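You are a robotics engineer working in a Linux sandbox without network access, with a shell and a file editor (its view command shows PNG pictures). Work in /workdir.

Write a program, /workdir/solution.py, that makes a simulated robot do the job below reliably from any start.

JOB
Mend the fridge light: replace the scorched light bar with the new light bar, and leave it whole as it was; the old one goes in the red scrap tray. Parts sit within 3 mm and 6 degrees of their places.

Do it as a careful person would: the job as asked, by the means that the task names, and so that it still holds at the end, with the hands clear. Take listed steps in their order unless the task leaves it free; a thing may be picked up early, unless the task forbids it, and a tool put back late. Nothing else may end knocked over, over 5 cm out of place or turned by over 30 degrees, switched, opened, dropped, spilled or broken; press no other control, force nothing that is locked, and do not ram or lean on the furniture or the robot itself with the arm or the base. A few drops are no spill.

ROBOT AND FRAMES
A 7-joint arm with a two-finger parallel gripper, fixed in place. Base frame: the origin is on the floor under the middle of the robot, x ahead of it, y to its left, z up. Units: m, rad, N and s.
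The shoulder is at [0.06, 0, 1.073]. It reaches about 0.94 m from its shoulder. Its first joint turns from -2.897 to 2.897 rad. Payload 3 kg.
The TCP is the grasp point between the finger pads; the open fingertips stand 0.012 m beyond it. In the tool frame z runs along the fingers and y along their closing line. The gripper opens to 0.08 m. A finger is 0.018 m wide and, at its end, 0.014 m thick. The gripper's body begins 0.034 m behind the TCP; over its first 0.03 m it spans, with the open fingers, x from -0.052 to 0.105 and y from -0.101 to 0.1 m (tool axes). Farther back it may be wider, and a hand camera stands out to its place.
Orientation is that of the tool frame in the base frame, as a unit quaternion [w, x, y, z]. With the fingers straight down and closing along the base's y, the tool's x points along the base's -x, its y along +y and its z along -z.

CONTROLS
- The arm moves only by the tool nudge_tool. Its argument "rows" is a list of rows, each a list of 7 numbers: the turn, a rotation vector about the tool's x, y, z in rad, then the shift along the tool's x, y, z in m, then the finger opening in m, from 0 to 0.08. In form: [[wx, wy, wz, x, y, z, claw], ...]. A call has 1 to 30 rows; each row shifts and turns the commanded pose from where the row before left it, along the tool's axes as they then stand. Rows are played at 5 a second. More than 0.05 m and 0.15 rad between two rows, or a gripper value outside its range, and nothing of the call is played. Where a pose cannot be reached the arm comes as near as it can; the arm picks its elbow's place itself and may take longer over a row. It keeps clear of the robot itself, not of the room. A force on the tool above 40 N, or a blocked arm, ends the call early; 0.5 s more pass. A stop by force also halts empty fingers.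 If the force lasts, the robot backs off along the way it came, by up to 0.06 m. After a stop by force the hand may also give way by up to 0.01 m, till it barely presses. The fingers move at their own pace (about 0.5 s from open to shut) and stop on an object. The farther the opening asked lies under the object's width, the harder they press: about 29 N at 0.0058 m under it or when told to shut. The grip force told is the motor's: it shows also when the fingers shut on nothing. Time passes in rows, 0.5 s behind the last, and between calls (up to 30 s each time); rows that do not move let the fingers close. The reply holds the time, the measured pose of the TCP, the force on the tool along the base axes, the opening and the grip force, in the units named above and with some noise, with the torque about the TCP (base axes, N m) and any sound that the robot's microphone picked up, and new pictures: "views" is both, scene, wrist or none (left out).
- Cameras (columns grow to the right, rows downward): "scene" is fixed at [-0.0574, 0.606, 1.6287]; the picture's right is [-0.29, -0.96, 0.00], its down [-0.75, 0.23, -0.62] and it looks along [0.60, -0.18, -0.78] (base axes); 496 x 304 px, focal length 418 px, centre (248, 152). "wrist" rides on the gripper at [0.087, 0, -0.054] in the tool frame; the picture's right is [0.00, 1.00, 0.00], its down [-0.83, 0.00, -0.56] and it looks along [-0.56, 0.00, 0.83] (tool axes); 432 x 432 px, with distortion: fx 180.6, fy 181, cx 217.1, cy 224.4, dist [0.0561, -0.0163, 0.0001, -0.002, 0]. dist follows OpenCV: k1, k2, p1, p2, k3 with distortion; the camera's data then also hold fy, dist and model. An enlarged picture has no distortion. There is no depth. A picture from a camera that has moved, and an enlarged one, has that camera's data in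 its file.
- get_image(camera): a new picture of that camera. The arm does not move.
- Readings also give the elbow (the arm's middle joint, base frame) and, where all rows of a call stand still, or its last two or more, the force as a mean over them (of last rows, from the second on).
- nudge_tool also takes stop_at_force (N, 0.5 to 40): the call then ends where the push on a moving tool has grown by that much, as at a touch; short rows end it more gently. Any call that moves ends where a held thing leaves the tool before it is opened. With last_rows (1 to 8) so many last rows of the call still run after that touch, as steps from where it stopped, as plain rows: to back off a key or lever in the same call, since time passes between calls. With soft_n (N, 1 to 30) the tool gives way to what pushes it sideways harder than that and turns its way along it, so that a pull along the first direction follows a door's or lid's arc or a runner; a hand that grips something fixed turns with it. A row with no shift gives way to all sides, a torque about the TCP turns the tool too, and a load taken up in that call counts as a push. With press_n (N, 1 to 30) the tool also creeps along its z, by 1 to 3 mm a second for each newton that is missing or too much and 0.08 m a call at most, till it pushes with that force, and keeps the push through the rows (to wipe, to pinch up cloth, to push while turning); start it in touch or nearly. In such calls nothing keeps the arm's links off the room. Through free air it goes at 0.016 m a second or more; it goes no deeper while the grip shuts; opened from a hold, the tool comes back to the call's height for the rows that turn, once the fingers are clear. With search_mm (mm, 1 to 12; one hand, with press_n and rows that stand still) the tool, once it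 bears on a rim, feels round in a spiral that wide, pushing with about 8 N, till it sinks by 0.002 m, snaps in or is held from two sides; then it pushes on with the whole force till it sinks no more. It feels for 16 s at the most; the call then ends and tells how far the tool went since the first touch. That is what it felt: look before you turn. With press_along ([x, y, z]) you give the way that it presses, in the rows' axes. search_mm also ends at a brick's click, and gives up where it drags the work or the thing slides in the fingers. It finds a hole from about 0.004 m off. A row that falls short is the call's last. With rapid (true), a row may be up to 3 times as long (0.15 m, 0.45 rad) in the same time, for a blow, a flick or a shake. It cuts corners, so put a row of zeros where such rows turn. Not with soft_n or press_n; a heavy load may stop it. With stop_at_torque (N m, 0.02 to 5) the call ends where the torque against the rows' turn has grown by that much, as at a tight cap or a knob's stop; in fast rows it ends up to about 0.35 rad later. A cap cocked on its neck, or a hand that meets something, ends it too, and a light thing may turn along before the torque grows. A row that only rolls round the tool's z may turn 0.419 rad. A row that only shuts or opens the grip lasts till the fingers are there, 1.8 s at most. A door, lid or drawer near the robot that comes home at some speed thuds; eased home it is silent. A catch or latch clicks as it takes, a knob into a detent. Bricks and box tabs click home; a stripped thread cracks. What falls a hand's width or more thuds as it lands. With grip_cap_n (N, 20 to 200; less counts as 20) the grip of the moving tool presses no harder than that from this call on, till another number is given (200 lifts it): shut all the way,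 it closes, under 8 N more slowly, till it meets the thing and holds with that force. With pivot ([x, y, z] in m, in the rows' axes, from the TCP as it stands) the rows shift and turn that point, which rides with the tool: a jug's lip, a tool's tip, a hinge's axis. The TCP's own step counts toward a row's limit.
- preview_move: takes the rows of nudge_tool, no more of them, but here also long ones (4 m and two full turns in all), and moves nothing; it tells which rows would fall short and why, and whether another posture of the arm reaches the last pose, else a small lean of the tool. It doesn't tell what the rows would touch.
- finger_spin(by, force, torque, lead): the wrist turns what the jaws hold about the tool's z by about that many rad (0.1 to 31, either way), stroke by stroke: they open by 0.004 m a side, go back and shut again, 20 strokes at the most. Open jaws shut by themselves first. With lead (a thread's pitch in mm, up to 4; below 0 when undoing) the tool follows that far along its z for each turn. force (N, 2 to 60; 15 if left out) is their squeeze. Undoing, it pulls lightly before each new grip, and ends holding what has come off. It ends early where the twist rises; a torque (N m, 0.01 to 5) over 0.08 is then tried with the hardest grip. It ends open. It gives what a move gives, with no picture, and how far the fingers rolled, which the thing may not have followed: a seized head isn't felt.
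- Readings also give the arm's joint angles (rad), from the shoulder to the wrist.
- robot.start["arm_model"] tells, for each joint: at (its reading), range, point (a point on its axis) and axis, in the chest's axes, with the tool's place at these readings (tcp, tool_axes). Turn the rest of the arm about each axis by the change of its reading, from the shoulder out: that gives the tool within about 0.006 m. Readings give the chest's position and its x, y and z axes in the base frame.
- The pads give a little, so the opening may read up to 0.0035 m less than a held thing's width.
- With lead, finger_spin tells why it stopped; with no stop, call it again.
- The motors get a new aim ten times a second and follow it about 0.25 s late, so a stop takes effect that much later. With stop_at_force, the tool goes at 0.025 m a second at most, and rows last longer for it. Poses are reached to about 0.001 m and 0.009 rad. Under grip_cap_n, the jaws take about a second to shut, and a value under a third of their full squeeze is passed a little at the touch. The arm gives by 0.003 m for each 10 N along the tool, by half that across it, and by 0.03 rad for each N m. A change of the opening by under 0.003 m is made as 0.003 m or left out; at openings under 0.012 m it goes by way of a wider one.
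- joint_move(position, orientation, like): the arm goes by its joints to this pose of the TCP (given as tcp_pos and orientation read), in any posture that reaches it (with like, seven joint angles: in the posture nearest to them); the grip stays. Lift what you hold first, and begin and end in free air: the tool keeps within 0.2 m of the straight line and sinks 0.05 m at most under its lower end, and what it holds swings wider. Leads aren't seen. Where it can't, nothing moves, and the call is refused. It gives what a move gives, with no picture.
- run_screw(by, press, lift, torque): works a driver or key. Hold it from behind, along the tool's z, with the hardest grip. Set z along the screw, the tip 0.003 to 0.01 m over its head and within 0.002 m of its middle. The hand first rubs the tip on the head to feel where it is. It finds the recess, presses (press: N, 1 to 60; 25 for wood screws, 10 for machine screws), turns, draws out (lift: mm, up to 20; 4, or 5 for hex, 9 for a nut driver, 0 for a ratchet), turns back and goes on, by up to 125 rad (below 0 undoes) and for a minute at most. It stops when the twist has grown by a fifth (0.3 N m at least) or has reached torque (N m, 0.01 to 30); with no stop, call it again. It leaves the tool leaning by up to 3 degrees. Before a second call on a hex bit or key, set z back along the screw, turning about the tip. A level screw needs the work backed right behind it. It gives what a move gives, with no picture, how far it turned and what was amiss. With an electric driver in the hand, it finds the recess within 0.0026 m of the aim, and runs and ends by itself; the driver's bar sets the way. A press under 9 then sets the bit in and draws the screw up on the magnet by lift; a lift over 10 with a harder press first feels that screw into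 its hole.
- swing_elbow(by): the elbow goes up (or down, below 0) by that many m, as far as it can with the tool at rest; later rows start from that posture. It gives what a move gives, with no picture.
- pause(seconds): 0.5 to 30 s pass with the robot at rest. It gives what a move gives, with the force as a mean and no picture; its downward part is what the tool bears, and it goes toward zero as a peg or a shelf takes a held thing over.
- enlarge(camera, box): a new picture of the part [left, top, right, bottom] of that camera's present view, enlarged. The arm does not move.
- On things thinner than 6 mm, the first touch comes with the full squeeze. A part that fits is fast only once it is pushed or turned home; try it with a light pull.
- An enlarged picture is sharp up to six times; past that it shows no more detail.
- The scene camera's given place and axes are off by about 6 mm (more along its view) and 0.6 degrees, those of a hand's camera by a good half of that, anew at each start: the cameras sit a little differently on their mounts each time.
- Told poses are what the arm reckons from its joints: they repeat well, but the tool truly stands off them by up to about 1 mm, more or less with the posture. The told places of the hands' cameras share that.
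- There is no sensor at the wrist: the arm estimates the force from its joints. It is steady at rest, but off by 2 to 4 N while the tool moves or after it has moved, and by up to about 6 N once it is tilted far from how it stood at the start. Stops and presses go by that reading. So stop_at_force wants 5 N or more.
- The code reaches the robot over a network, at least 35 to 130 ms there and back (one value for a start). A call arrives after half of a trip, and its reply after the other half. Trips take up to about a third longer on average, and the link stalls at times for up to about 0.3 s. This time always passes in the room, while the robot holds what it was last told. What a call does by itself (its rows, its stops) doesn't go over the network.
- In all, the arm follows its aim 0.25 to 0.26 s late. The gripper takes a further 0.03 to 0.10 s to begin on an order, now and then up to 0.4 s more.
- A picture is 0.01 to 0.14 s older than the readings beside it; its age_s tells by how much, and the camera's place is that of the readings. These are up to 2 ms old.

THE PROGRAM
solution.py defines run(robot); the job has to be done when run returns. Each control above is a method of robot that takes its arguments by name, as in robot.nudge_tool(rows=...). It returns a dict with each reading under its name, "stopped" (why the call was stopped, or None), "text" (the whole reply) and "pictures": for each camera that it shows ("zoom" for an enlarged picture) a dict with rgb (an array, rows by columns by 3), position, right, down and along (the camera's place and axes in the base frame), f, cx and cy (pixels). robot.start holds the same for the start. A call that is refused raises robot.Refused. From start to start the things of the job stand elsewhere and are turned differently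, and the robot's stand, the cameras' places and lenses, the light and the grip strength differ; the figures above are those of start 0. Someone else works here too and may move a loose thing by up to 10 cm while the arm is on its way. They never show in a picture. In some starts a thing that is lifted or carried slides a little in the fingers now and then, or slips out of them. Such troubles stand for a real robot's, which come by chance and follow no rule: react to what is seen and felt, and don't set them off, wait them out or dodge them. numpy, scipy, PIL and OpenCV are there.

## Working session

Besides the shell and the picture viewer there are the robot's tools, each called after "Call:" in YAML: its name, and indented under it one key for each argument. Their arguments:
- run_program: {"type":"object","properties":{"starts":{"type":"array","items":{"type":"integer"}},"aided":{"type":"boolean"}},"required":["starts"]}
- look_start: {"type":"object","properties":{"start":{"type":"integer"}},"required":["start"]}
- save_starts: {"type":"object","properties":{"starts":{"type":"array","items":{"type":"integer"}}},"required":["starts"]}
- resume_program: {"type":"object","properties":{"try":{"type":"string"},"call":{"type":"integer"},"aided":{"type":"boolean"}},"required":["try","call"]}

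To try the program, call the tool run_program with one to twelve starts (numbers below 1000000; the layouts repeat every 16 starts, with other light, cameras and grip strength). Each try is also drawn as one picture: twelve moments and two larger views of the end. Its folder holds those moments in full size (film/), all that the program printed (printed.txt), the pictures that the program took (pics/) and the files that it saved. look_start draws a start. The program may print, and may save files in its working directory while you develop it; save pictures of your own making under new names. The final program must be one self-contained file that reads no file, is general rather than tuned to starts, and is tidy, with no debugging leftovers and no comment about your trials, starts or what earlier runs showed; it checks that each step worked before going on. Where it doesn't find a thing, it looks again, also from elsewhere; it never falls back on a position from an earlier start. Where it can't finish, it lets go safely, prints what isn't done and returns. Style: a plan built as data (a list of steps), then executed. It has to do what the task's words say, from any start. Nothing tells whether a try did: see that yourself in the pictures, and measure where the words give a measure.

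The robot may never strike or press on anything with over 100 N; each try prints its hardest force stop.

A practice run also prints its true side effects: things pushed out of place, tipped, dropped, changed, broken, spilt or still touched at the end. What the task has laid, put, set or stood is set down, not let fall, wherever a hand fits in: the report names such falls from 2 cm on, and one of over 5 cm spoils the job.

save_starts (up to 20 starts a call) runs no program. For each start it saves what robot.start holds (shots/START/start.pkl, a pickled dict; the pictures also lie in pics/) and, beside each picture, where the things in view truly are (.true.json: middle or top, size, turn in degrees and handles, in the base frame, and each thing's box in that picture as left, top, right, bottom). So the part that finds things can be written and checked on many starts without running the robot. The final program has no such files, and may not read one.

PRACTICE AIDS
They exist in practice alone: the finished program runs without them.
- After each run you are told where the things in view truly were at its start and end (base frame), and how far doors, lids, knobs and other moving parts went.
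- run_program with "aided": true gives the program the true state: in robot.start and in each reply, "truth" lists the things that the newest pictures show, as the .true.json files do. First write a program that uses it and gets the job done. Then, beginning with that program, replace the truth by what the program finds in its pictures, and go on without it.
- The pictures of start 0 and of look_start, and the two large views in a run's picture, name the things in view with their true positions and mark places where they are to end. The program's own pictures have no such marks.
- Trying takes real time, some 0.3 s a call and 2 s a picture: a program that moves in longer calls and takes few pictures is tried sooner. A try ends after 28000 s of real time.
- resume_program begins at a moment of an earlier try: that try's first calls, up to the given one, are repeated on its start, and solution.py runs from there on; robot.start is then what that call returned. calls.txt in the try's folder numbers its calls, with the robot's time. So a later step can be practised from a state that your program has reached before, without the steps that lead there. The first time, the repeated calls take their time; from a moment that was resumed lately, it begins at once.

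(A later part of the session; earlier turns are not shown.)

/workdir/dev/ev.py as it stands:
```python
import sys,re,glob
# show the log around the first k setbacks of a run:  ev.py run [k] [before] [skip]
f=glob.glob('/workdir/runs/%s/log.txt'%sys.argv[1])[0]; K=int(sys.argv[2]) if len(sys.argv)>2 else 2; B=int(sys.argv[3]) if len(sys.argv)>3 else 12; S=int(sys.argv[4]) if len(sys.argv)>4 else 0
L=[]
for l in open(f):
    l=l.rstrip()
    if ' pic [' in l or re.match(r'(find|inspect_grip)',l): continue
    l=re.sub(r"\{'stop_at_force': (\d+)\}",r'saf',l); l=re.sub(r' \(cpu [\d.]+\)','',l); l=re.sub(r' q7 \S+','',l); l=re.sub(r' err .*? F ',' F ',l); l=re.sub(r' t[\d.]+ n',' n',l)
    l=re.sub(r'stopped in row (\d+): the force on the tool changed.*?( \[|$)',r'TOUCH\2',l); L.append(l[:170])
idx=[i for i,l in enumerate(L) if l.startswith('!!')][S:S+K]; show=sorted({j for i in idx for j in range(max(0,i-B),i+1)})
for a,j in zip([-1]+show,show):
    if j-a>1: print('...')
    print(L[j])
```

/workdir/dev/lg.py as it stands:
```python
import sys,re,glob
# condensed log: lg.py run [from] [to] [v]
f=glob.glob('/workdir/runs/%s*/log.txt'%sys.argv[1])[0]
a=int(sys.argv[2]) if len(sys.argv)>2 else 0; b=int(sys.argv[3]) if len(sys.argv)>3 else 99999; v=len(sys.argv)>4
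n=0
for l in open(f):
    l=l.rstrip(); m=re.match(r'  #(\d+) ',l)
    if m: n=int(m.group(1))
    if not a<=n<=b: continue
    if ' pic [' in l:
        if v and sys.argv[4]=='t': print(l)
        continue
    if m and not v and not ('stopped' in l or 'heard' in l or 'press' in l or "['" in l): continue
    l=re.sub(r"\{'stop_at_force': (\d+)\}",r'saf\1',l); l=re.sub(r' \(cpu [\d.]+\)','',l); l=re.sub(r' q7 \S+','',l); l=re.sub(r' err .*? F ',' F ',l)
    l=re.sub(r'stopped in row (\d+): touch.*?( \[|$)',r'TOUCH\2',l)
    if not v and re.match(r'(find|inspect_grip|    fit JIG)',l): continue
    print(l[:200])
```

```bash
cd /workdir && grep -n -E "DROP|^!!" runs/019_start13/log.txt; python3 dev/ev.py 019_start13 3 14 | cut -c1-200 | tail -42
```

```text
98:DROP first clip 150.0 -62.5 78.0 | 0 0 -0
101:!! Setback the arm was stopped on its way
144:DROP second clip 12.2 -21.2 77.8 | 0 1 0
147:!! Setback the arm was stopped on its way
166:!! Stuck the second clip cannot be reached
  #50 n6  at 56.0 -0.5 100.4 | 3 -1 -2  F [1.2, -0.1, 1.9] w35.9/36 g0
  #51 n6 saf at 56.2 -0.1 71.4 | 3 -1 -2  F [0.1, 0.6, 3.0] w35.9/36 g0
  #52 n5  at 56.0 -0.3 70.8 | 3 -1 1  F [-1.0, 0.1, 2.2] w15.1/0 g42
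  #53 n6  at 56.0 0.2 87.6 | 3 -1 -2  F [0.9, 0.6, 0.2] w15.1/0 g42  ['heard: pop']
  #54 n1  at 55.9 0.0 92.5 | 1 -2 -2  F [1.1, 1.3, -0.4] w15.1/0 g42
   grip 0.3 0.2 14.8 | 0 -1 -0
lay
DROP first clip 150.0 -62.5 78.0 | 0 0 -0
  #55 n5  at 150.4 -62.9 93.0 | -2 -1 -1  F [0.6, 1.0, 1.2] w28.1/28 g0
  #56 n3  at 150.3 -62.9 93.0 | -2 -1 -1  F [0.6, 1.0, 1.1] w0.0/0 g32
!! Setback the arm was stopped on its way
...
  #70 n9  at -0.1 0.0 125.1 | -2 -1 1  F [0.2, 1.4, -0.4] w79.7/80 g0
    fit JIG sup 0.97  at 0.2 -0.4 -0.0 | 0 -0 -0  moved 0.2 -0.4 -0.0 | 0 -0 -0
    fit CLIP sup 1.00  at -56.6 -0.2 56.0 | -0 0 2  moved -0.4 -0.1 -0.0 | 0 0 0
pick second clip
  #72 n6  at -56.6 -0.6 101.0 | 1 -2 1  F [1.2, 1.3, 1.1] w35.6/36 g0
  #73 n7 saf at -56.6 -0.6 71.2 | 1 -2 1  F [-0.9, 0.0, 2.3] w35.6/36 g0
  #74 n5  at -56.5 -0.2 71.4 | 1 -2 1  F [0.5, 1.8, 2.3] w15.1/0 g42
  #75 n6  at -56.9 -0.4 87.3 | 1 -2 1  F [-0.1, 1.3, 1.2] w15.1/0 g42  ['heard: pop']
  #76 n1  at -56.9 -0.6 93.5 | 1 -2 1  F [2.2, 0.1, 0.0] w15.1/0 g42
   grip 0.1 0.2 15.4 | 0 -2 -0
lay
DROP second clip 12.2 -21.2 77.8 | 0 1 0
  #77 n4  at 46.8 -31.3 93.6 | 1 -2 1  F [0.7, 0.0, 1.0] w28.1/28 g0
  #78 n3  at 46.6 -31.3 93.6 | 1 -2 1  F [0.7, 0.0, 1.0] w0.0/0 g32
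!! Setback the arm was stopped on its way
  #79 n2  at 46.6 -31.3 93.5 | 1 -2 1  F [0.7, 0.0, 1.0] w35.9/36 g0
hunt
  #80 n20  at 99.4 -116.3 359.7 | 110 204 -1015  F [-0.1, -0.1, 1.4] w79.9/80 g0
    matches white [[0.818, 0.313, 0.924, -1.035], [0.265, 0.413, 0.769, -0.935], [0.259, 0.223, 1.069, -1.035], [0.256, 0.408, 0.724, 0.565]]
    fit LEAFLET sup 1.00  at -77.0 238.9 0.0 | -0 0 -235  moved 5.8 1.2 0.0 | -0 0 13
    matches green [[0.447, 0.188, 0.753, 0.0], [0.298, 0.211, 0.556, 0.0], [0.085, 0.631, 1.078, 0.0], [0.062, 0.733, 1.053, 0.0], [0.059, 0.388, 0.358, 0.0], [0.059, 0.2
    fit CLIP sup 0.47  at -20.3 -4.0 57.3 | -1 6 787  moved 0.4 -0.1 -0.0 | 1 6 -0
    fit CLIP_ON_ITS_HEAD sup 0.37  at -19.5 -4.8 57.0 | 3 5 787  moved 0.4 -1.3 -0.3 | 5 4 -0
    fit CLIP_ON_ITS_SIDE sup 0.74  at -21.4 -5.0 56.9 | 25 9 -1306  moved -1.1 -0.1 -0.4 | 29 -1 -2093
  #83 n21  at -21.9 -5.1 127.4 | 145 8 265  F [0.7, 0.8, 1.0] w48.1/48 g0
    fit CLIP sup 0.59  at -20.3 2.3 56.1 | 17 3 -1306  moved -6.8 3.0 -1.0 | -2 -9 -0
    fit CLIP_ON_ITS_HEAD sup 0.52  at -19.7 2.5 55.7 | -12 59 -1305  moved -6.8 3.6 -1.4 | -56 16 0
    fit CLIP_ON_ITS_SIDE sup 0.95  at -21.6 0.5 54.4 | -63 47 2331  moved -5.3 1.2 -2.6 | 107 -24 -2643
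pick second clip
!! Stuck the second clip cannot be reached
```

```bash
cd /workdir && grep -n -E "DROP|^!!" runs/019_start35/log.txt; python3 dev/ev.py 019_start35 2 24 3 | cut -c1-200; echo ======; python3 dev/ev.py 019_start15 1 14 2 | cut -c1-220
```

```text
98:DROP first clip 127.0 -25.0 78.0 | 0 1 0
101:!! Setback the arm was stopped on its way
260:DROP second clip 162.9 -36.9 39.3 | -0 3 1
263:!! Setback the arm was stopped on its way
284:DROP second clip 161.5 -36.2 78.0 | -1 -0 1
287:!! Setback the arm was stopped on its way
341:!! Setback something lies where the first clip was to go
346:!! Setback something lies where the first clip was to go
351:!! Setback something lies where the first clip was to go
356:!! Setback something lies where the first clip was to go
361:!! Setback something lies where the first clip was to go
366:!! Setback something lies where the first clip was to go
371:!! Setback something lies where the first clip was to go
376:!! Setback something lies where the first clip was to go
381:!! Setback something lies where the first clip was to go
393:!! Stuck gave up on the first clip: something lies where the first clip was to go
...
  #172 n3 saf at -56.9 -0.4 76.3 | 1 -1 -2  F [0.3, -0.7, 0.8] w15.2/0 g28
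  #173 n6 saf at -56.9 -0.1 73.6 | 1 -1 -2  F [-0.5, 0.2, 1.9] w15.2/0 g28 TOUCH
  #174 n6 {'press_n': 27} at -57.0 -0.2 71.6 | 6 0 -2  F [-10.4, -8.7, 25.7] w15.2/0 g28  ['heard: snap']
  #175 n2  at -57.0 -0.2 71.6 | 4 -1 -2  F [-0.2, 0.4, 0.6] w36.2/36 g0
  #176 n3  at -56.5 0.0 96.0 | -3 -6 -2  F [-0.7, 0.2, -0.9] w36.2/36 g0
  #177 n2  at 0.1 -0.4 125.0 | -0 6 -1  F [0.0, 0.9, 0.4] w36.2/36 g0
    fit JIG sup 1.00  at -0.1 -0.2 -0.0 | -0 0 0  moved -0.1 -0.2 -0.0 | -0 0 0
    fit CLIP sup 1.00  at -57.3 -0.0 56.0 | 0 -0 -0  moved -1.5 -0.3 0.0 | 0 -0 0
move first clip seat
  #179 n11  at 231.8 51.2 67.7 | -1 4 -1  F [0.5, 1.0, 0.0] w36.2/36 g0
    fit CLIP sup 0.89  at 232.2 51.0 1.4 | -0 -0 1571  moved -0.1 -0.3 0.6 | -0 -0 0
    fit CLIP_ON_ITS_HEAD sup 0.91  at 233.0 51.0 0.6 | -0 -0 1571  moved -0.2 -1.1 -0.2 | 0 -0 0
    fit CLIP_ON_ITS_SIDE sup 0.67  at 232.9 50.9 -0.1 | 0 -0 -106  moved -0.2 -1.0 -0.9 | 0 0 -1677
pick first clip
  #181 n10  at 232.8 50.9 68.6 | -101 392 517  F [1.0, 0.2, 0.4] w36.2/36 g0
  #182 n11 saf at 231.5 50.7 16.2 | -101 392 517  F [1.4, 0.7, -0.4] w36.2/36 g0
  #183 n5  at 231.6 50.6 16.0 | -101 392 517  F [1.4, 0.7, -0.4] w15.0/0 g28
  #184 n4  at 232.2 50.6 68.1 | -101 392 517  F [0.6, 0.6, -0.6] w15.0/0 g28
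   grip -1.5 -0.0 15.4 | 0 400 0
lay
  #185 n30  at 186.7 -20.7 68.5 | -577 -205 -2382  F [0.6, 0.6, -0.8] w15.0/0 g28
  #186 n11  at 176.3 -37.7 63.4 | 1039 0 2964  F [0.8, 0.9, -0.5] w15.0/0 g28
  #187 n10 saf at 176.6 -37.1 21.2 | 1033 -2 2966  F [-0.4, 0.9, 1.9] w15.0/0 g28 TOUCH
  #188 n2  at 176.8 -37.9 64.2 | 1035 0 2965  F [0.8, -0.5, -1.6] w15.0/0 g28
!! Setback something lies where the first clip was to go
lay
  #189 n3  at 176.8 -37.9 63.8 | 1037 -2 2964  F [0.9, -0.3, -1.0] w15.0/0 g28
  #190 n10 saf at 176.2 -36.8 20.9 | 1027 -6 2965  F [2.2, 0.1, 2.4] w15.0/0 g28 TOUCH
  #191 n2  at 176.0 -37.7 64.3 | -1037 -2 -2964  F [1.4, -0.3, -1.3] w15.0/0 g28
!! Setback something lies where the first clip was to go
======
...
  #214 n5  at -0.5 -136.8 32.3 | -3 3 -1  F [0.4, 0.6, -0.1] w50.4/0 g32
  #215 n4  at -0.1 -137.4 84.0 | -3 3 -1  F [-0.4, -0.5, -0.5] w50.4/0 g33
   grip -0.2 0.1 32.1 | 0 1 0
fit
  #216 n8  at -1.2 0.6 110.2 | 0 3 2  F [-1.1, -0.3, 0.3] w50.4/0 g33
    fit COVER sup 0.89  at -0.6 0.8 78.1 | -1 0 2  moved 0.9 0.0 -0.2 | -0 -2 0
   grip -1.1 0.0 32.3 | 0 2 -0
  #218 n8 saf at -2.7 0.4 73.8 | 0 3 2  F [0.2, 1.1, 0.9] w50.4/0 g33
  #219 n1 saf at -2.9 0.3 70.7 | 0 3 2  F [0.0, 0.6, 1.0] w50.4/0 g33
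  #220 n6 saf at -2.8 0.3 69.4 | 0 3 2  F [-0.1, -0.2, 2.1] w50.4/0 g33 TOUCH
  #221 n6 {'press_n': 27} at -3.0 0.7 69.2 | -6 6 6  F [-5.0, -5.8, 27.9] w50.4/0 g33
  #222 n6 {'press_n': 30} at -3.0 0.6 69.2 | -1 7 5  F [-3.2, -4.1, 29.3] w50.4/0 g33
  #223 n6 {'press_n': 30} at -3.0 0.6 69.2 | 0 8 5  F [-1.8, -2.7, 30.9] w50.4/0 g32
  #224 n7  at -2.8 0.3 96.5 | 3 -0 6  F [-0.5, -0.8, 0.2] w50.4/0 g32
!! Setback the cover does not go into its seat
```

```bash
cd /workdir && grep -n "pic \[" runs/019_start35/log.txt | grep -E "#(5[89]|6[0-3]|180) " | cut -c1-600; sed -n 98,135p runs/019_start35/log.txt | grep -v "pic \[" | cut -c1-200; ls runs/019_start35/fit | grep -E "^(180|059|06)"
```

```text
106:  #59 pic [0, 0, 432, 432] ('new light bar', [0.82, 0.13, 0.746], -174.0, 0) ('reflector', [0.636, 0.45, 0.792], -90.0, 0) ('diffuser', [0.535, 0.299, 0.746], -90.0, 0) ('push clip', [0.635, 0.506, 0.804], -90.0, 0) ('push clip', [0.686, 0.217, 0.747], 90.0, 180) ('light cover', [0.498, 0.449, 0.761], -90.0, 0) ('scorched light bar', [0.636, 0.45, 0.78], -90.0, 0) ('scrap tray', [0.598, 0.106, 0.752], -70.0, 0)
110:  #60 pic [137, 141, 209, 213] ('new light bar', [0.82, 0.13, 0.746], -174.0, 0) ('reflector', [0.636, 0.45, 0.792], -90.0, 0) ('diffuser', [0.535, 0.299, 0.746], -90.0, 0) ('push clip', [0.635, 0.506, 0.804], -90.0, 0) ('push clip', [0.686, 0.217, 0.747], 90.0, 180) ('light cover', [0.498, 0.449, 0.761], -90.0, 0) ('scorched light bar', [0.636, 0.45, 0.78], -90.0, 0) ('scrap tray', [0.598, 0.106, 0.752], -70.0, 0)
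113:  #62 pic [180, 196, 252, 268] ('new light bar', [0.82, 0.13, 0.746], -174.0, 0) ('reflector', [0.636, 0.45, 0.792], -90.0, 0) ('diffuser', [0.535, 0.299, 0.746], -90.0, 0) ('push clip', [0.635, 0.506, 0.804], -90.0, 0) ('push clip', [0.686, 0.217, 0.747], 90.0, 180) ('light cover', [0.498, 0.449, 0.761], -90.0, 0) ('scorched light bar', [0.636, 0.45, 0.78], -90.0, 0) ('scrap tray', [0.598, 0.106, 0.752], -70.0, 0)
326:  #180 pic [180, 197, 252, 269] ('new light bar', [0.636, 0.449, 0.78], -90.0, 0) ('reflector', [0.636, 0.45, 0.792], -90.0, 0) ('diffuser', [0.535, 0.299, 0.746], -90.0, 0) ('push clip', [0.635, 0.506, 0.804], -91.0, 0) ('push clip', [0.686, 0.217, 0.747], 90.0, 180) ('light cover', [0.498, 0.449, 0.761], -90.0, 0) ('scorched light bar', [0.599, 0.106, 0.75], -70.0, 0) ('scrap tray', [0.598, 0.106, 0.752], -70.0, 0)
DROP first clip 127.0 -25.0 78.0 | 0 1 0
  #55 t92.5 n4  at 162.0 -37.5 93.0 | 0 -3 1  err -0.2 0.0 0.2 | 0 -0 1  F [-1.2, 1.0, -0.5] w28.4/28 g0 q7 -0.89  
  #56 t93.9 n3  at 162.1 -37.5 93.2 | 0 -3 3  err 106.5 -37.6 0.3 | 0 -2 3  F [-1.1, 0.9, -0.4] w0.0/0 g20 q7 -0.90  
!! Setback the arm was stopped on its way
  #57 t95.1 n2  at 162.1 -37.6 93.1 | 0 -3 1  err -0.1 -0.1 -0.1 | 0 -0 1  F [-1.0, 0.9, -0.4] w36.0/36 g0 q7 -0.89  
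find first clip (cpu 11.7)
hunt (cpu 11.7)
  #58 t100.0 n21  at 209.1 -125.8 360.5 | 115 198 -1080  err -0.2 -0.2 0.5 | -3 -2 -3  F [-0.4, 1.1, -0.1] w80.0/80 g0 q7 -0.11  
    matches white [[0.853, 0.796, 0.402, -1.33], [0.314, 0.861, 0.702, -2.28], [0.282, 0.996, 0.202, 0.07], [0.277, 0.751, 0.567, -1.33]]
    fit LEAFLET sup 0.89  at 53.7 162.6 0.0 | 0 0 265  moved 7.4 0.6 0.0 | 0 0 24
    matches green [[0.551, 0.671, 0.556, 0.0], [0.289, 0.691, 0.216, 0.0], [0.066, 0.893, 0.811, 0.0], [0.057, 1.066, -0.186, 0.0], [0.057, 0.983, -0.169, 0.0], [0.057, 0.948, -0.161, 0.0]]
    fit CLIP sup 1.00  at 232.4 54.0 -0.0 | 0 -0 1571  moved -1.1 -0.1 -0.0 | -0 -0 -0
  #61 t107.2 n22  at 232.0 53.7 67.7 | -0 3 3  err -0.4 -0.3 0.7 | -0 3 3  F [0.4, 0.3, 0.5] w35.6/36 g0 q7 -1.08  
    fit CLIP sup 0.91  at 231.7 51.2 0.8 | -0 -0 1571  moved -2.8 0.8 0.8 | -0 0 0
    fit CLIP_ON_ITS_HEAD sup 0.91  at 232.7 51.2 0.3 | 0 -0 1571  moved -2.8 -0.2 0.3 | -0 -0 -0
    fit CLIP_ON_ITS_SIDE sup 0.67  at 232.3 51.1 -0.7 | 0 0 -78  moved -2.9 0.2 -0.7 | 0 0 -1649
move second clip bench (cpu 14.3)
find second clip (cpu 14.3)
  #63 t110.7 n11  at -0.1 0.5 124.9 | -0 3 1  err -0.1 0.5 -0.1 | -0 3 1  F [-0.5, 0.9, -0.4] w79.8/80 g0 q7 -0.77  
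    fit JIG sup 1.00  at -0.2 0.1 -0.0 | 0 0 1  moved -0.2 0.1 -0.0 | 0 0 1
    fit CLIP sup 1.00  at -57.4 -0.0 56.0 | -0 -0 0  moved -1.2 0.1 0.0 | -0 -0 -0
pick second clip (cpu 14.4)
  #65 t112.7 n6  at -57.3 0.3 100.6 | -0 -0 0  err 0.1 0.3 -0.4 | 0 -0 0  F [0.8, 0.1, -0.2] w36.4/36 g0 q7 -0.73  
  #66 t114.5 n6 {'stop_at_force': 6} at -57.5 0.1 71.2 | -0 -0 0  err -0.1 0.1 0.2 | 0 -0 0  F [0.8, 0.5, -0.9] w36.4/36 g0 q7 -0.72  
  #67 t116.2 n5  at -57.4 -0.1 71.2 | -0 -0 0  err -0.0 -0.1 0.2 | 0 -0 0  F [0.2, 0.3, -0.6] w15.2/0 g28 q7 -0.72  
  #68 t118.0 n6  at -57.1 0.3 87.5 | -0 -0 0  err 0.3 0.3 0.5 | 0 -0 0  F [-0.3, 0.6, -1.0] w15.2/0 g28 q7 -0.72  ['heard: pop']
  #69 t118.8 n1  at -57.2 0.5 93.1 | -0 -0 0  err 0.2 0.5 0.1 | 0 -0 0  F [0.4, 0.8, -0.1] w15.2/0 g28 q7 -0.73  
   grip -0.0 -0.0 15.2 | -0 0 0
lay (cpu 14.7)
  #70 t121.7 n10  at 162.1 -37.5 67.7 | -0 -0 0  err -0.4 0.0 0.5 | -0 -0 0  F [1.2, -0.1, -0.1] w15.2/0 g28 q7 -0.89  
inspect_grip (cpu 14.7)
    fit CLIP sup 1.00  at 163.5 -37.8 53.4 | -3 11 1  moved 0.7 0.0 0.9 | -0 10 0
   grip -0.9 -0.0 14.3 | 0 -10 -0
059_16_LEAFLET.jpg
059_16_LEAFLET.pk
060_17_CLIP.jpg
060_17_CLIP.pk
062_18_CLIP.jpg
062_18_CLIP.pk
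062_19_CLIP_ON_ITS_HEAD.jpg
062_19_CLIP_ON_ITS_HEAD.pk
062_20_CLIP_ON_ITS_SIDE.jpg
062_20_CLIP_ON_ITS_SIDE.pk
064_21_JIG.jpg
064_21_JIG.pk
064_22_CLIP.jpg
064_22_CLIP.pk
180_52_CLIP.jpg
180_52_CLIP.pk
180_53_CLIP_ON_ITS_HEAD.jpg
180_53_CLIP_ON_ITS_HEAD.pk
180_54_CLIP_ON_ITS_SIDE.jpg
180_54_CLIP_ON_ITS_SIDE.pk
```

```bash
cd /workdir && python3 dev/lg.py 019_start15 0 999 | grep -E "^(move|   grip|    fit (CLIP|COVER)|DROP|!!)|snap" | cut -c1-170 | head -80
```

```text
    fit COVERED_JIG sup 0.89  at 492.8 397.8 736.2 | 0 -0 1568  moved 13.3 -8.7 -3.8 | -0 -0 -132
move cover bench
    fit COVER sup 1.00  at -0.9 -0.1 34.0 | -0 0 -0  moved -1.1 0.2 0.0 | -0 0 -1
   grip 0.1 -0.0 31.9 | -0 -0 -0
    fit COVER sup 1.00  at 0.8 -137.8 52.8 | -1 0 0  moved 1.3 -0.1 0.4 | -0 -1 0
   grip -1.2 0.1 31.5 | 0 1 -0
    fit COVER sup 1.00  at -0.2 -137.4 0.2 | -0 2 0  moved -0.6 -0.1 0.2 | -0 2 1
move diffuser bench
   grip -0.5 0.1 17.1 | 0 0 0
   grip -0.2 0.1 17.7 | 0 -0 0
move first clip bench
    fit CLIP sup 1.00  at 55.9 0.0 56.0 | 0 -0 0  moved -0.2 0.0 0.0 | 0 -0 0
   grip -0.5 0.1 14.9 | -0 -0 -0
    fit CLIP sup 1.00  at 162.3 -37.9 53.5 | -1 11 1  moved -0.0 -0.0 0.7 | 0 12 -0
   grip -0.6 0.1 14.2 | -0 -12 0
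    fit CLIP sup 1.00  at 162.3 -37.1 0.4 | -0 -0 -0  moved -0.3 0.2 0.4 | -0 -0 -0
move second clip bench
    fit CLIP sup 1.00  at -57.5 -0.0 56.0 | -0 -0 1  moved -1.5 0.0 0.0 | -0 -0 0
   grip 0.1 0.1 14.4 | 0 -3 -0
    fit CLIP sup 1.00  at 176.5 25.0 52.9 | -1 8 -2  moved 1.5 0.0 0.6 | -0 7 -0
   grip -1.5 0.1 13.8 | 0 -10 -0
    fit CLIP sup 1.00  at 174.3 25.7 0.5 | -0 -0 -3  moved -0.0 0.2 0.5 | -0 -0 -0
move reflector bench
   grip -0.3 0.1 14.7 | -0 1 0
   grip -0.3 0.1 14.8 | 0 -1 0
move scorched bar tray
   grip 0.0 0.1 17.5 | 0 1 0
   grip -0.1 0.1 17.5 | -0 -1 0
move new bar seat
   grip 12.3 0.1 17.4 | 0 -1 -0
   grip 11.7 0.1 17.8 | -0 -2 -0
move reflector seat
   grip 0.0 0.1 14.8 | -0 -3 -0
   grip -0.0 0.1 16.1 | 0 -7 0
move second clip seat
    fit CLIP sup 1.00  at 175.0 25.3 0.4 | -0 0 -3  moved 0.4 -0.1 -0.1 | -0 0 0
   grip 0.4 0.1 14.8 | 0 4 0
    fit CLIP sup 1.00  at -56.8 -0.1 78.0 | 1 6 0  moved 0.0 0.0 -0.1 | -0 4 0
   grip 0.3 0.0 15.0 | 0 0 0
  #151 t226.6 n6 {'press_n': 27} at -55.5 -0.2 71.3 | 1 7 3  F [-10.1, -11.0, 27.7] w14.9/0 g33  ['heard: snap']
    fit CLIP sup 1.00  at -57.3 0.1 56.0 | 0 -0 -1  moved -0.9 -0.3 0.0 | 0 -0 0
move first clip seat
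    fit CLIP sup 1.00  at 162.2 -37.2 0.4 | -0 0 -1  moved 0.2 -0.0 -0.0 | 0 0 -0
   grip 0.3 0.1 15.5 | 0 -0 -0
DROP first clip 162.1 -37.2 78.0 | 1 0 -1
!! Setback the arm was stopped on its way
    fit CLIP sup 1.00  at 162.1 -36.8 -0.1 | 0 -0 1570  moved -0.1 0.4 -0.1 | 0 -0 -0
    fit CLIP sup 1.00  at 162.3 -37.3 0.5 | 0 -0 1570  moved -0.5 -0.2 0.5 | -0 -0 -0
DROP first clip 162.5 -37.4 26.0 | 0 3 -1
!! Setback the arm was stopped on its way
    fit CLIP sup 1.00  at 161.5 -35.6 -0.1 | 0 -0 1570  moved 0.8 -1.4 -0.1 | 0 -0 -0
    fit CLIP sup 1.00  at 161.5 -36.4 0.4 | 0 -0 1570  moved -0.8 -0.0 0.5 | -0 0 -0
   grip -0.0 0.1 15.9 | -0 -4 -0
    fit CLIP sup 1.00  at 55.0 0.5 78.7 | 0 13 -2  moved 0.1 -0.0 -0.0 | 0 12 -0
   grip -0.3 0.1 15.9 | -0 -16 0
  #190 t292.1 n6 {'press_n': 27} at 55.3 0.1 72.2 | 4 -16 -1  F [-7.3, -6.8, 27.0] w15.1/0 g33  ['heard: snap']
    fit CLIP sup 1.00  at 55.8 0.0 56.0 | 0 -0 0  moved -0.3 0.0 0.0 | 0 -0 -0
move diffuser seat
   grip -0.6 0.1 17.4 | -0 4 0
   grip -0.8 0.0 17.3 | 0 1 -0
move cover seat
    fit COVER sup 1.00  at -0.4 -137.3 0.2 | -0 2 0  moved 0.0 0.2 0.1 | 0 1 -0
   grip -0.2 0.1 32.1 | 0 1 0
    fit COVER sup 0.89  at -0.6 0.8 78.1 | -1 0 2  moved 0.9 0.0 -0.2 | -0 -2 0
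   grip -1.1 0.0 32.3 | 0 2 -0
!! Setback the cover does not go into its seat
    fit COVER sup 1.00  at -0.4 -0.1 78.6 | 2 -30 6  moved 0.7 -0.0 0.2 | 0 -28 -0
   grip -0.8 0.0 32.1 | 0 31 -0
  #230 t347.7 n6 {'press_n': 27} at -1.0 -0.2 66.4 | 1 35 5  F [-6.1, -9.3, 27.3] w50.4/0 g33  ['heard: snap']
    fit COVER sup 1.00  at -1.2 -0.0 34.0 | 0 0 4  moved -1.5 -0.3 0.0 | 0 0 3
```

```bash
cd /workdir && for r in runs/014* runs/019* runs/018*; do echo -n "$(basename $r): "; grep -E "fit (CLIP|COVER|REFLECTOR|DIFFUSER|SCORCHED_BAR|NEW_BAR) sup.* (56\.0|34\.0|46\.0) \|" $r/log.txt | awk '{printf "%s %s,%s  ", substr($2,1,3), $6, $7}'; echo; done
```

```text
014_start13: COV -0.4,-0.1  DIF -0.0,-0.1  CLI 55.7,-0.1  CLI -56.9,-0.1  REF -0.1,-0.2  SCO -0.1,0.0  NEW -0.5,0.2  REF -0.3,0.5  CLI -56.9,-0.1  CLI 55.8,-0.1  DIF -0.1,0.2  COV -1.0,-0.0  
014_start14: COV -0.8,-0.1  DIF 0.1,-0.1  CLI 56.0,-0.0  CLI -57.0,-0.1  REF 0.1,-0.3  SCO -0.1,-0.1  NEW 0.1,-0.7  REF -0.5,0.1  CLI -57.3,-0.1  CLI 56.0,-0.0  DIF -0.6,0.9  COV -0.8,-0.1  
014_start15: COV -0.6,-0.1  DIF -0.3,0.0  CLI 55.7,0.0  CLI -57.1,-0.0  REF -0.1,0.2  SCO -0.2,-0.3  NEW -0.7,0.3  REF -0.6,-0.6  CLI -57.1,-0.0  CLI 55.9,0.0  DIF -0.5,0.2  COV -0.8,-0.1  
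014_start21: 
014_start28: COV -1.0,0.0  DIF 0.0,-0.1  CLI 56.0,-0.0  CLI -57.3,-0.0  REF 0.1,-0.2  SCO -0.2,-0.6  NEW -0.8,0.5  REF -0.5,0.1  CLI -57.3,-0.0  CLI 55.9,-0.0  DIF -0.6,0.4  COV -1.5,-0.0  
014_start29: COV -0.9,-0.0  DIF -0.1,-0.1  CLI 56.0,0.0  CLI -56.9,-0.1  REF 0.0,0.1  SCO -0.0,0.2  NEW -0.6,0.4  REF -0.6,0.3  CLI -56.9,-0.1  CLI 55.9,0.0  DIF -0.1,0.5  COV -0.6,-0.1  
014_start30: COV -0.7,0.1  DIF 0.2,0.2  CLI 55.7,0.2  CLI -57.1,0.2  REF -0.1,0.2  SCO -0.2,-0.1  NEW -0.1,0.0  REF -0.2,0.5  CLI -57.3,0.2  CLI 55.9,0.2  DIF 0.9,0.6  COV -1.4,-0.0  
014_start31: COV -0.9,-0.1  DIF -0.2,-0.0  CLI 55.8,0.0  CLI -57.4,-0.1  REF 0.1,-0.2  SCO -0.3,0.2  NEW 0.3,0.5  REF -0.6,0.4  CLI -57.4,-0.1  CLI 56.1,0.0  DIF -0.2,0.4  COV -0.9,0.1  
014_start32: COV -0.0,0.0  DIF 0.2,0.1  CLI 56.0,0.1  CLI -56.5,-0.0  REF -0.1,-0.0  SCO -0.0,-0.1  NEW 0.5,0.4  REF 0.5,0.1  CLI -56.4,-0.0  CLI 56.0,0.1  DIF 1.2,1.0  COV -0.0,-0.0  
014_start33: COV -0.8,0.0  DIF 0.6,0.1  CLI 55.8,0.1  CLI -57.1,0.1  REF -0.0,-0.0  SCO -0.1,0.5  NEW -0.9,0.3  REF -0.4,0.1  CLI -56.6,0.0  CLI 55.8,0.1  DIF -0.4,0.7  COV -0.4,0.0  
014_start34: COV -1.0,0.1  DIF 0.3,0.1  CLI 56.0,0.1  CLI -57.0,0.0  REF 0.2,0.2  SCO 0.0,0.0  NEW -0.9,0.1  REF -0.3,0.5  CLI -57.2,-0.0  CLI 56.0,0.1  DIF -0.8,0.5  COV -0.9,0.1  
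014_start35: COV -1.1,0.0  DIF -0.0,-0.1  CLI 55.7,-0.0  CLI -57.4,-0.0  REF 0.0,-0.0  SCO -0.1,0.3  NEW -0.7,0.0  REF -0.6,-0.1  CLI -57.1,-0.0  CLI 55.8,0.0  DIF -1.2,0.2  COV -1.2,-0.2  
019_start13: COV -0.3,-0.1  DIF 0.6,-0.1  CLI 55.7,-0.0  CLI -56.6,-0.2  
019_start14: COV -0.8,-0.2  DIF -0.1,-0.2  CLI 55.9,-0.1  CLI 55.9,-0.4  CLI -57.1,-0.2  REF 0.0,-0.3  SCO -0.2,-0.3  NEW -0.7,-0.2  REF 0.6,0.3  CLI -57.9,-0.2  CLI 55.9,-0.1  DIF -1.2,-0.0  COV -1.5,-0.1  
019_start15: COV -0.9,-0.1  DIF -0.1,0.1  CLI 55.9,0.0  CLI -57.5,-0.0  REF 0.0,0.1  SCO -0.2,0.2  NEW -0.9,0.4  REF -0.7,0.2  CLI -57.3,0.1  CLI 55.8,0.0  DIF -1.0,0.1  COV -1.2,-0.0  
019_start28: COV -0.9,-0.0  DIF -0.3,-0.1  CLI 56.1,-0.0  CLI -57.6,-0.1  REF 0.1,-0.2  SCO -0.2,-0.1  NEW -0.8,0.0  REF -0.6,0.0  CLI -57.6,-0.1  CLI 55.8,-0.0  DIF -1.0,-0.1  COV -1.4,-0.2  
019_start34: COV -0.9,0.1  DIF -0.2,0.0  CLI 55.9,0.0  CLI -57.2,-0.0  REF -0.1,-0.3  SCO -0.1,-0.1  NEW -0.9,-0.1  REF -0.5,0.5  CLI -57.6,-0.0  CLI 55.9,0.0  DIF -0.5,0.1  COV -1.6,-0.2  
019_start35: COV -0.8,-0.0  DIF 0.1,-0.0  CLI 55.8,-0.0  CLI -57.4,-0.0  REF -0.1,-0.4  SCO -0.2,-0.1  SCO 343.3,-36.8  NEW 0.3,0.6  REF -0.3,-0.1  CLI -57.3,-0.0  
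018_start21: COV -0.5,-0.1  DIF 0.0,-0.0  CLI 55.9,-0.0  CLI -57.0,-0.1  REF -0.1,-0.2  SCO -0.3,-0.5  NEW -0.8,0.4  REF 0.5,-0.4  CLI -57.2,-0.2  CLI 56.0,-0.0  DIF -0.7,0.8  COV -1.1,-0.0  
```

```bash
cd /workdir && cat dev/mont.py; python3 dev/mont.py pics/m1.png 3 1 runs/019_start35/fit/180_52_CLIP.jpg runs/019_start35/fit/180_53_CLIP_ON_ITS_HEAD.jpg runs/019_start35/fit/060_17_CLIP.jpg $(ls runs/019_start15/fit/*_CLIP.jpg | sed -n '1p;4p;3p')
```

```text
import sys, cv2, numpy as np
def mont(files, out, cols=3, scale=1.0):
    ims=[cv2.imread(f) if isinstance(f,str) else f for f in files]
    ims=[cv2.resize(i,None,fx=scale,fy=scale,interpolation=cv2.INTER_CUBIC if scale>1 else cv2.INTER_AREA) for i in ims]
    h=max(i.shape[0] for i in ims); w=max(i.shape[1] for i in ims)
    rows=(len(ims)+cols-1)//cols
    m=np.zeros((rows*h,cols*w,3),np.uint8)
    for k,i in enumerate(ims):
        m[k//cols*h:k//cols*h+i.shape[0],k%cols*w:k%cols*w+i.shape[1]]=i
        if isinstance(files[k],str): cv2.putText(m,files[k].split('/')[-1][:-4],(k%cols*w+3,k//cols*h+12),0,0.4,(0,255,255),1)
    cv2.imwrite(out,m); print(m.shape)
if __name__=='__main__':
    mont(sys.argv[4:],sys.argv[1],int(sys.argv[2]),float(sys.argv[3]))
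(864, 1296, 3)
```

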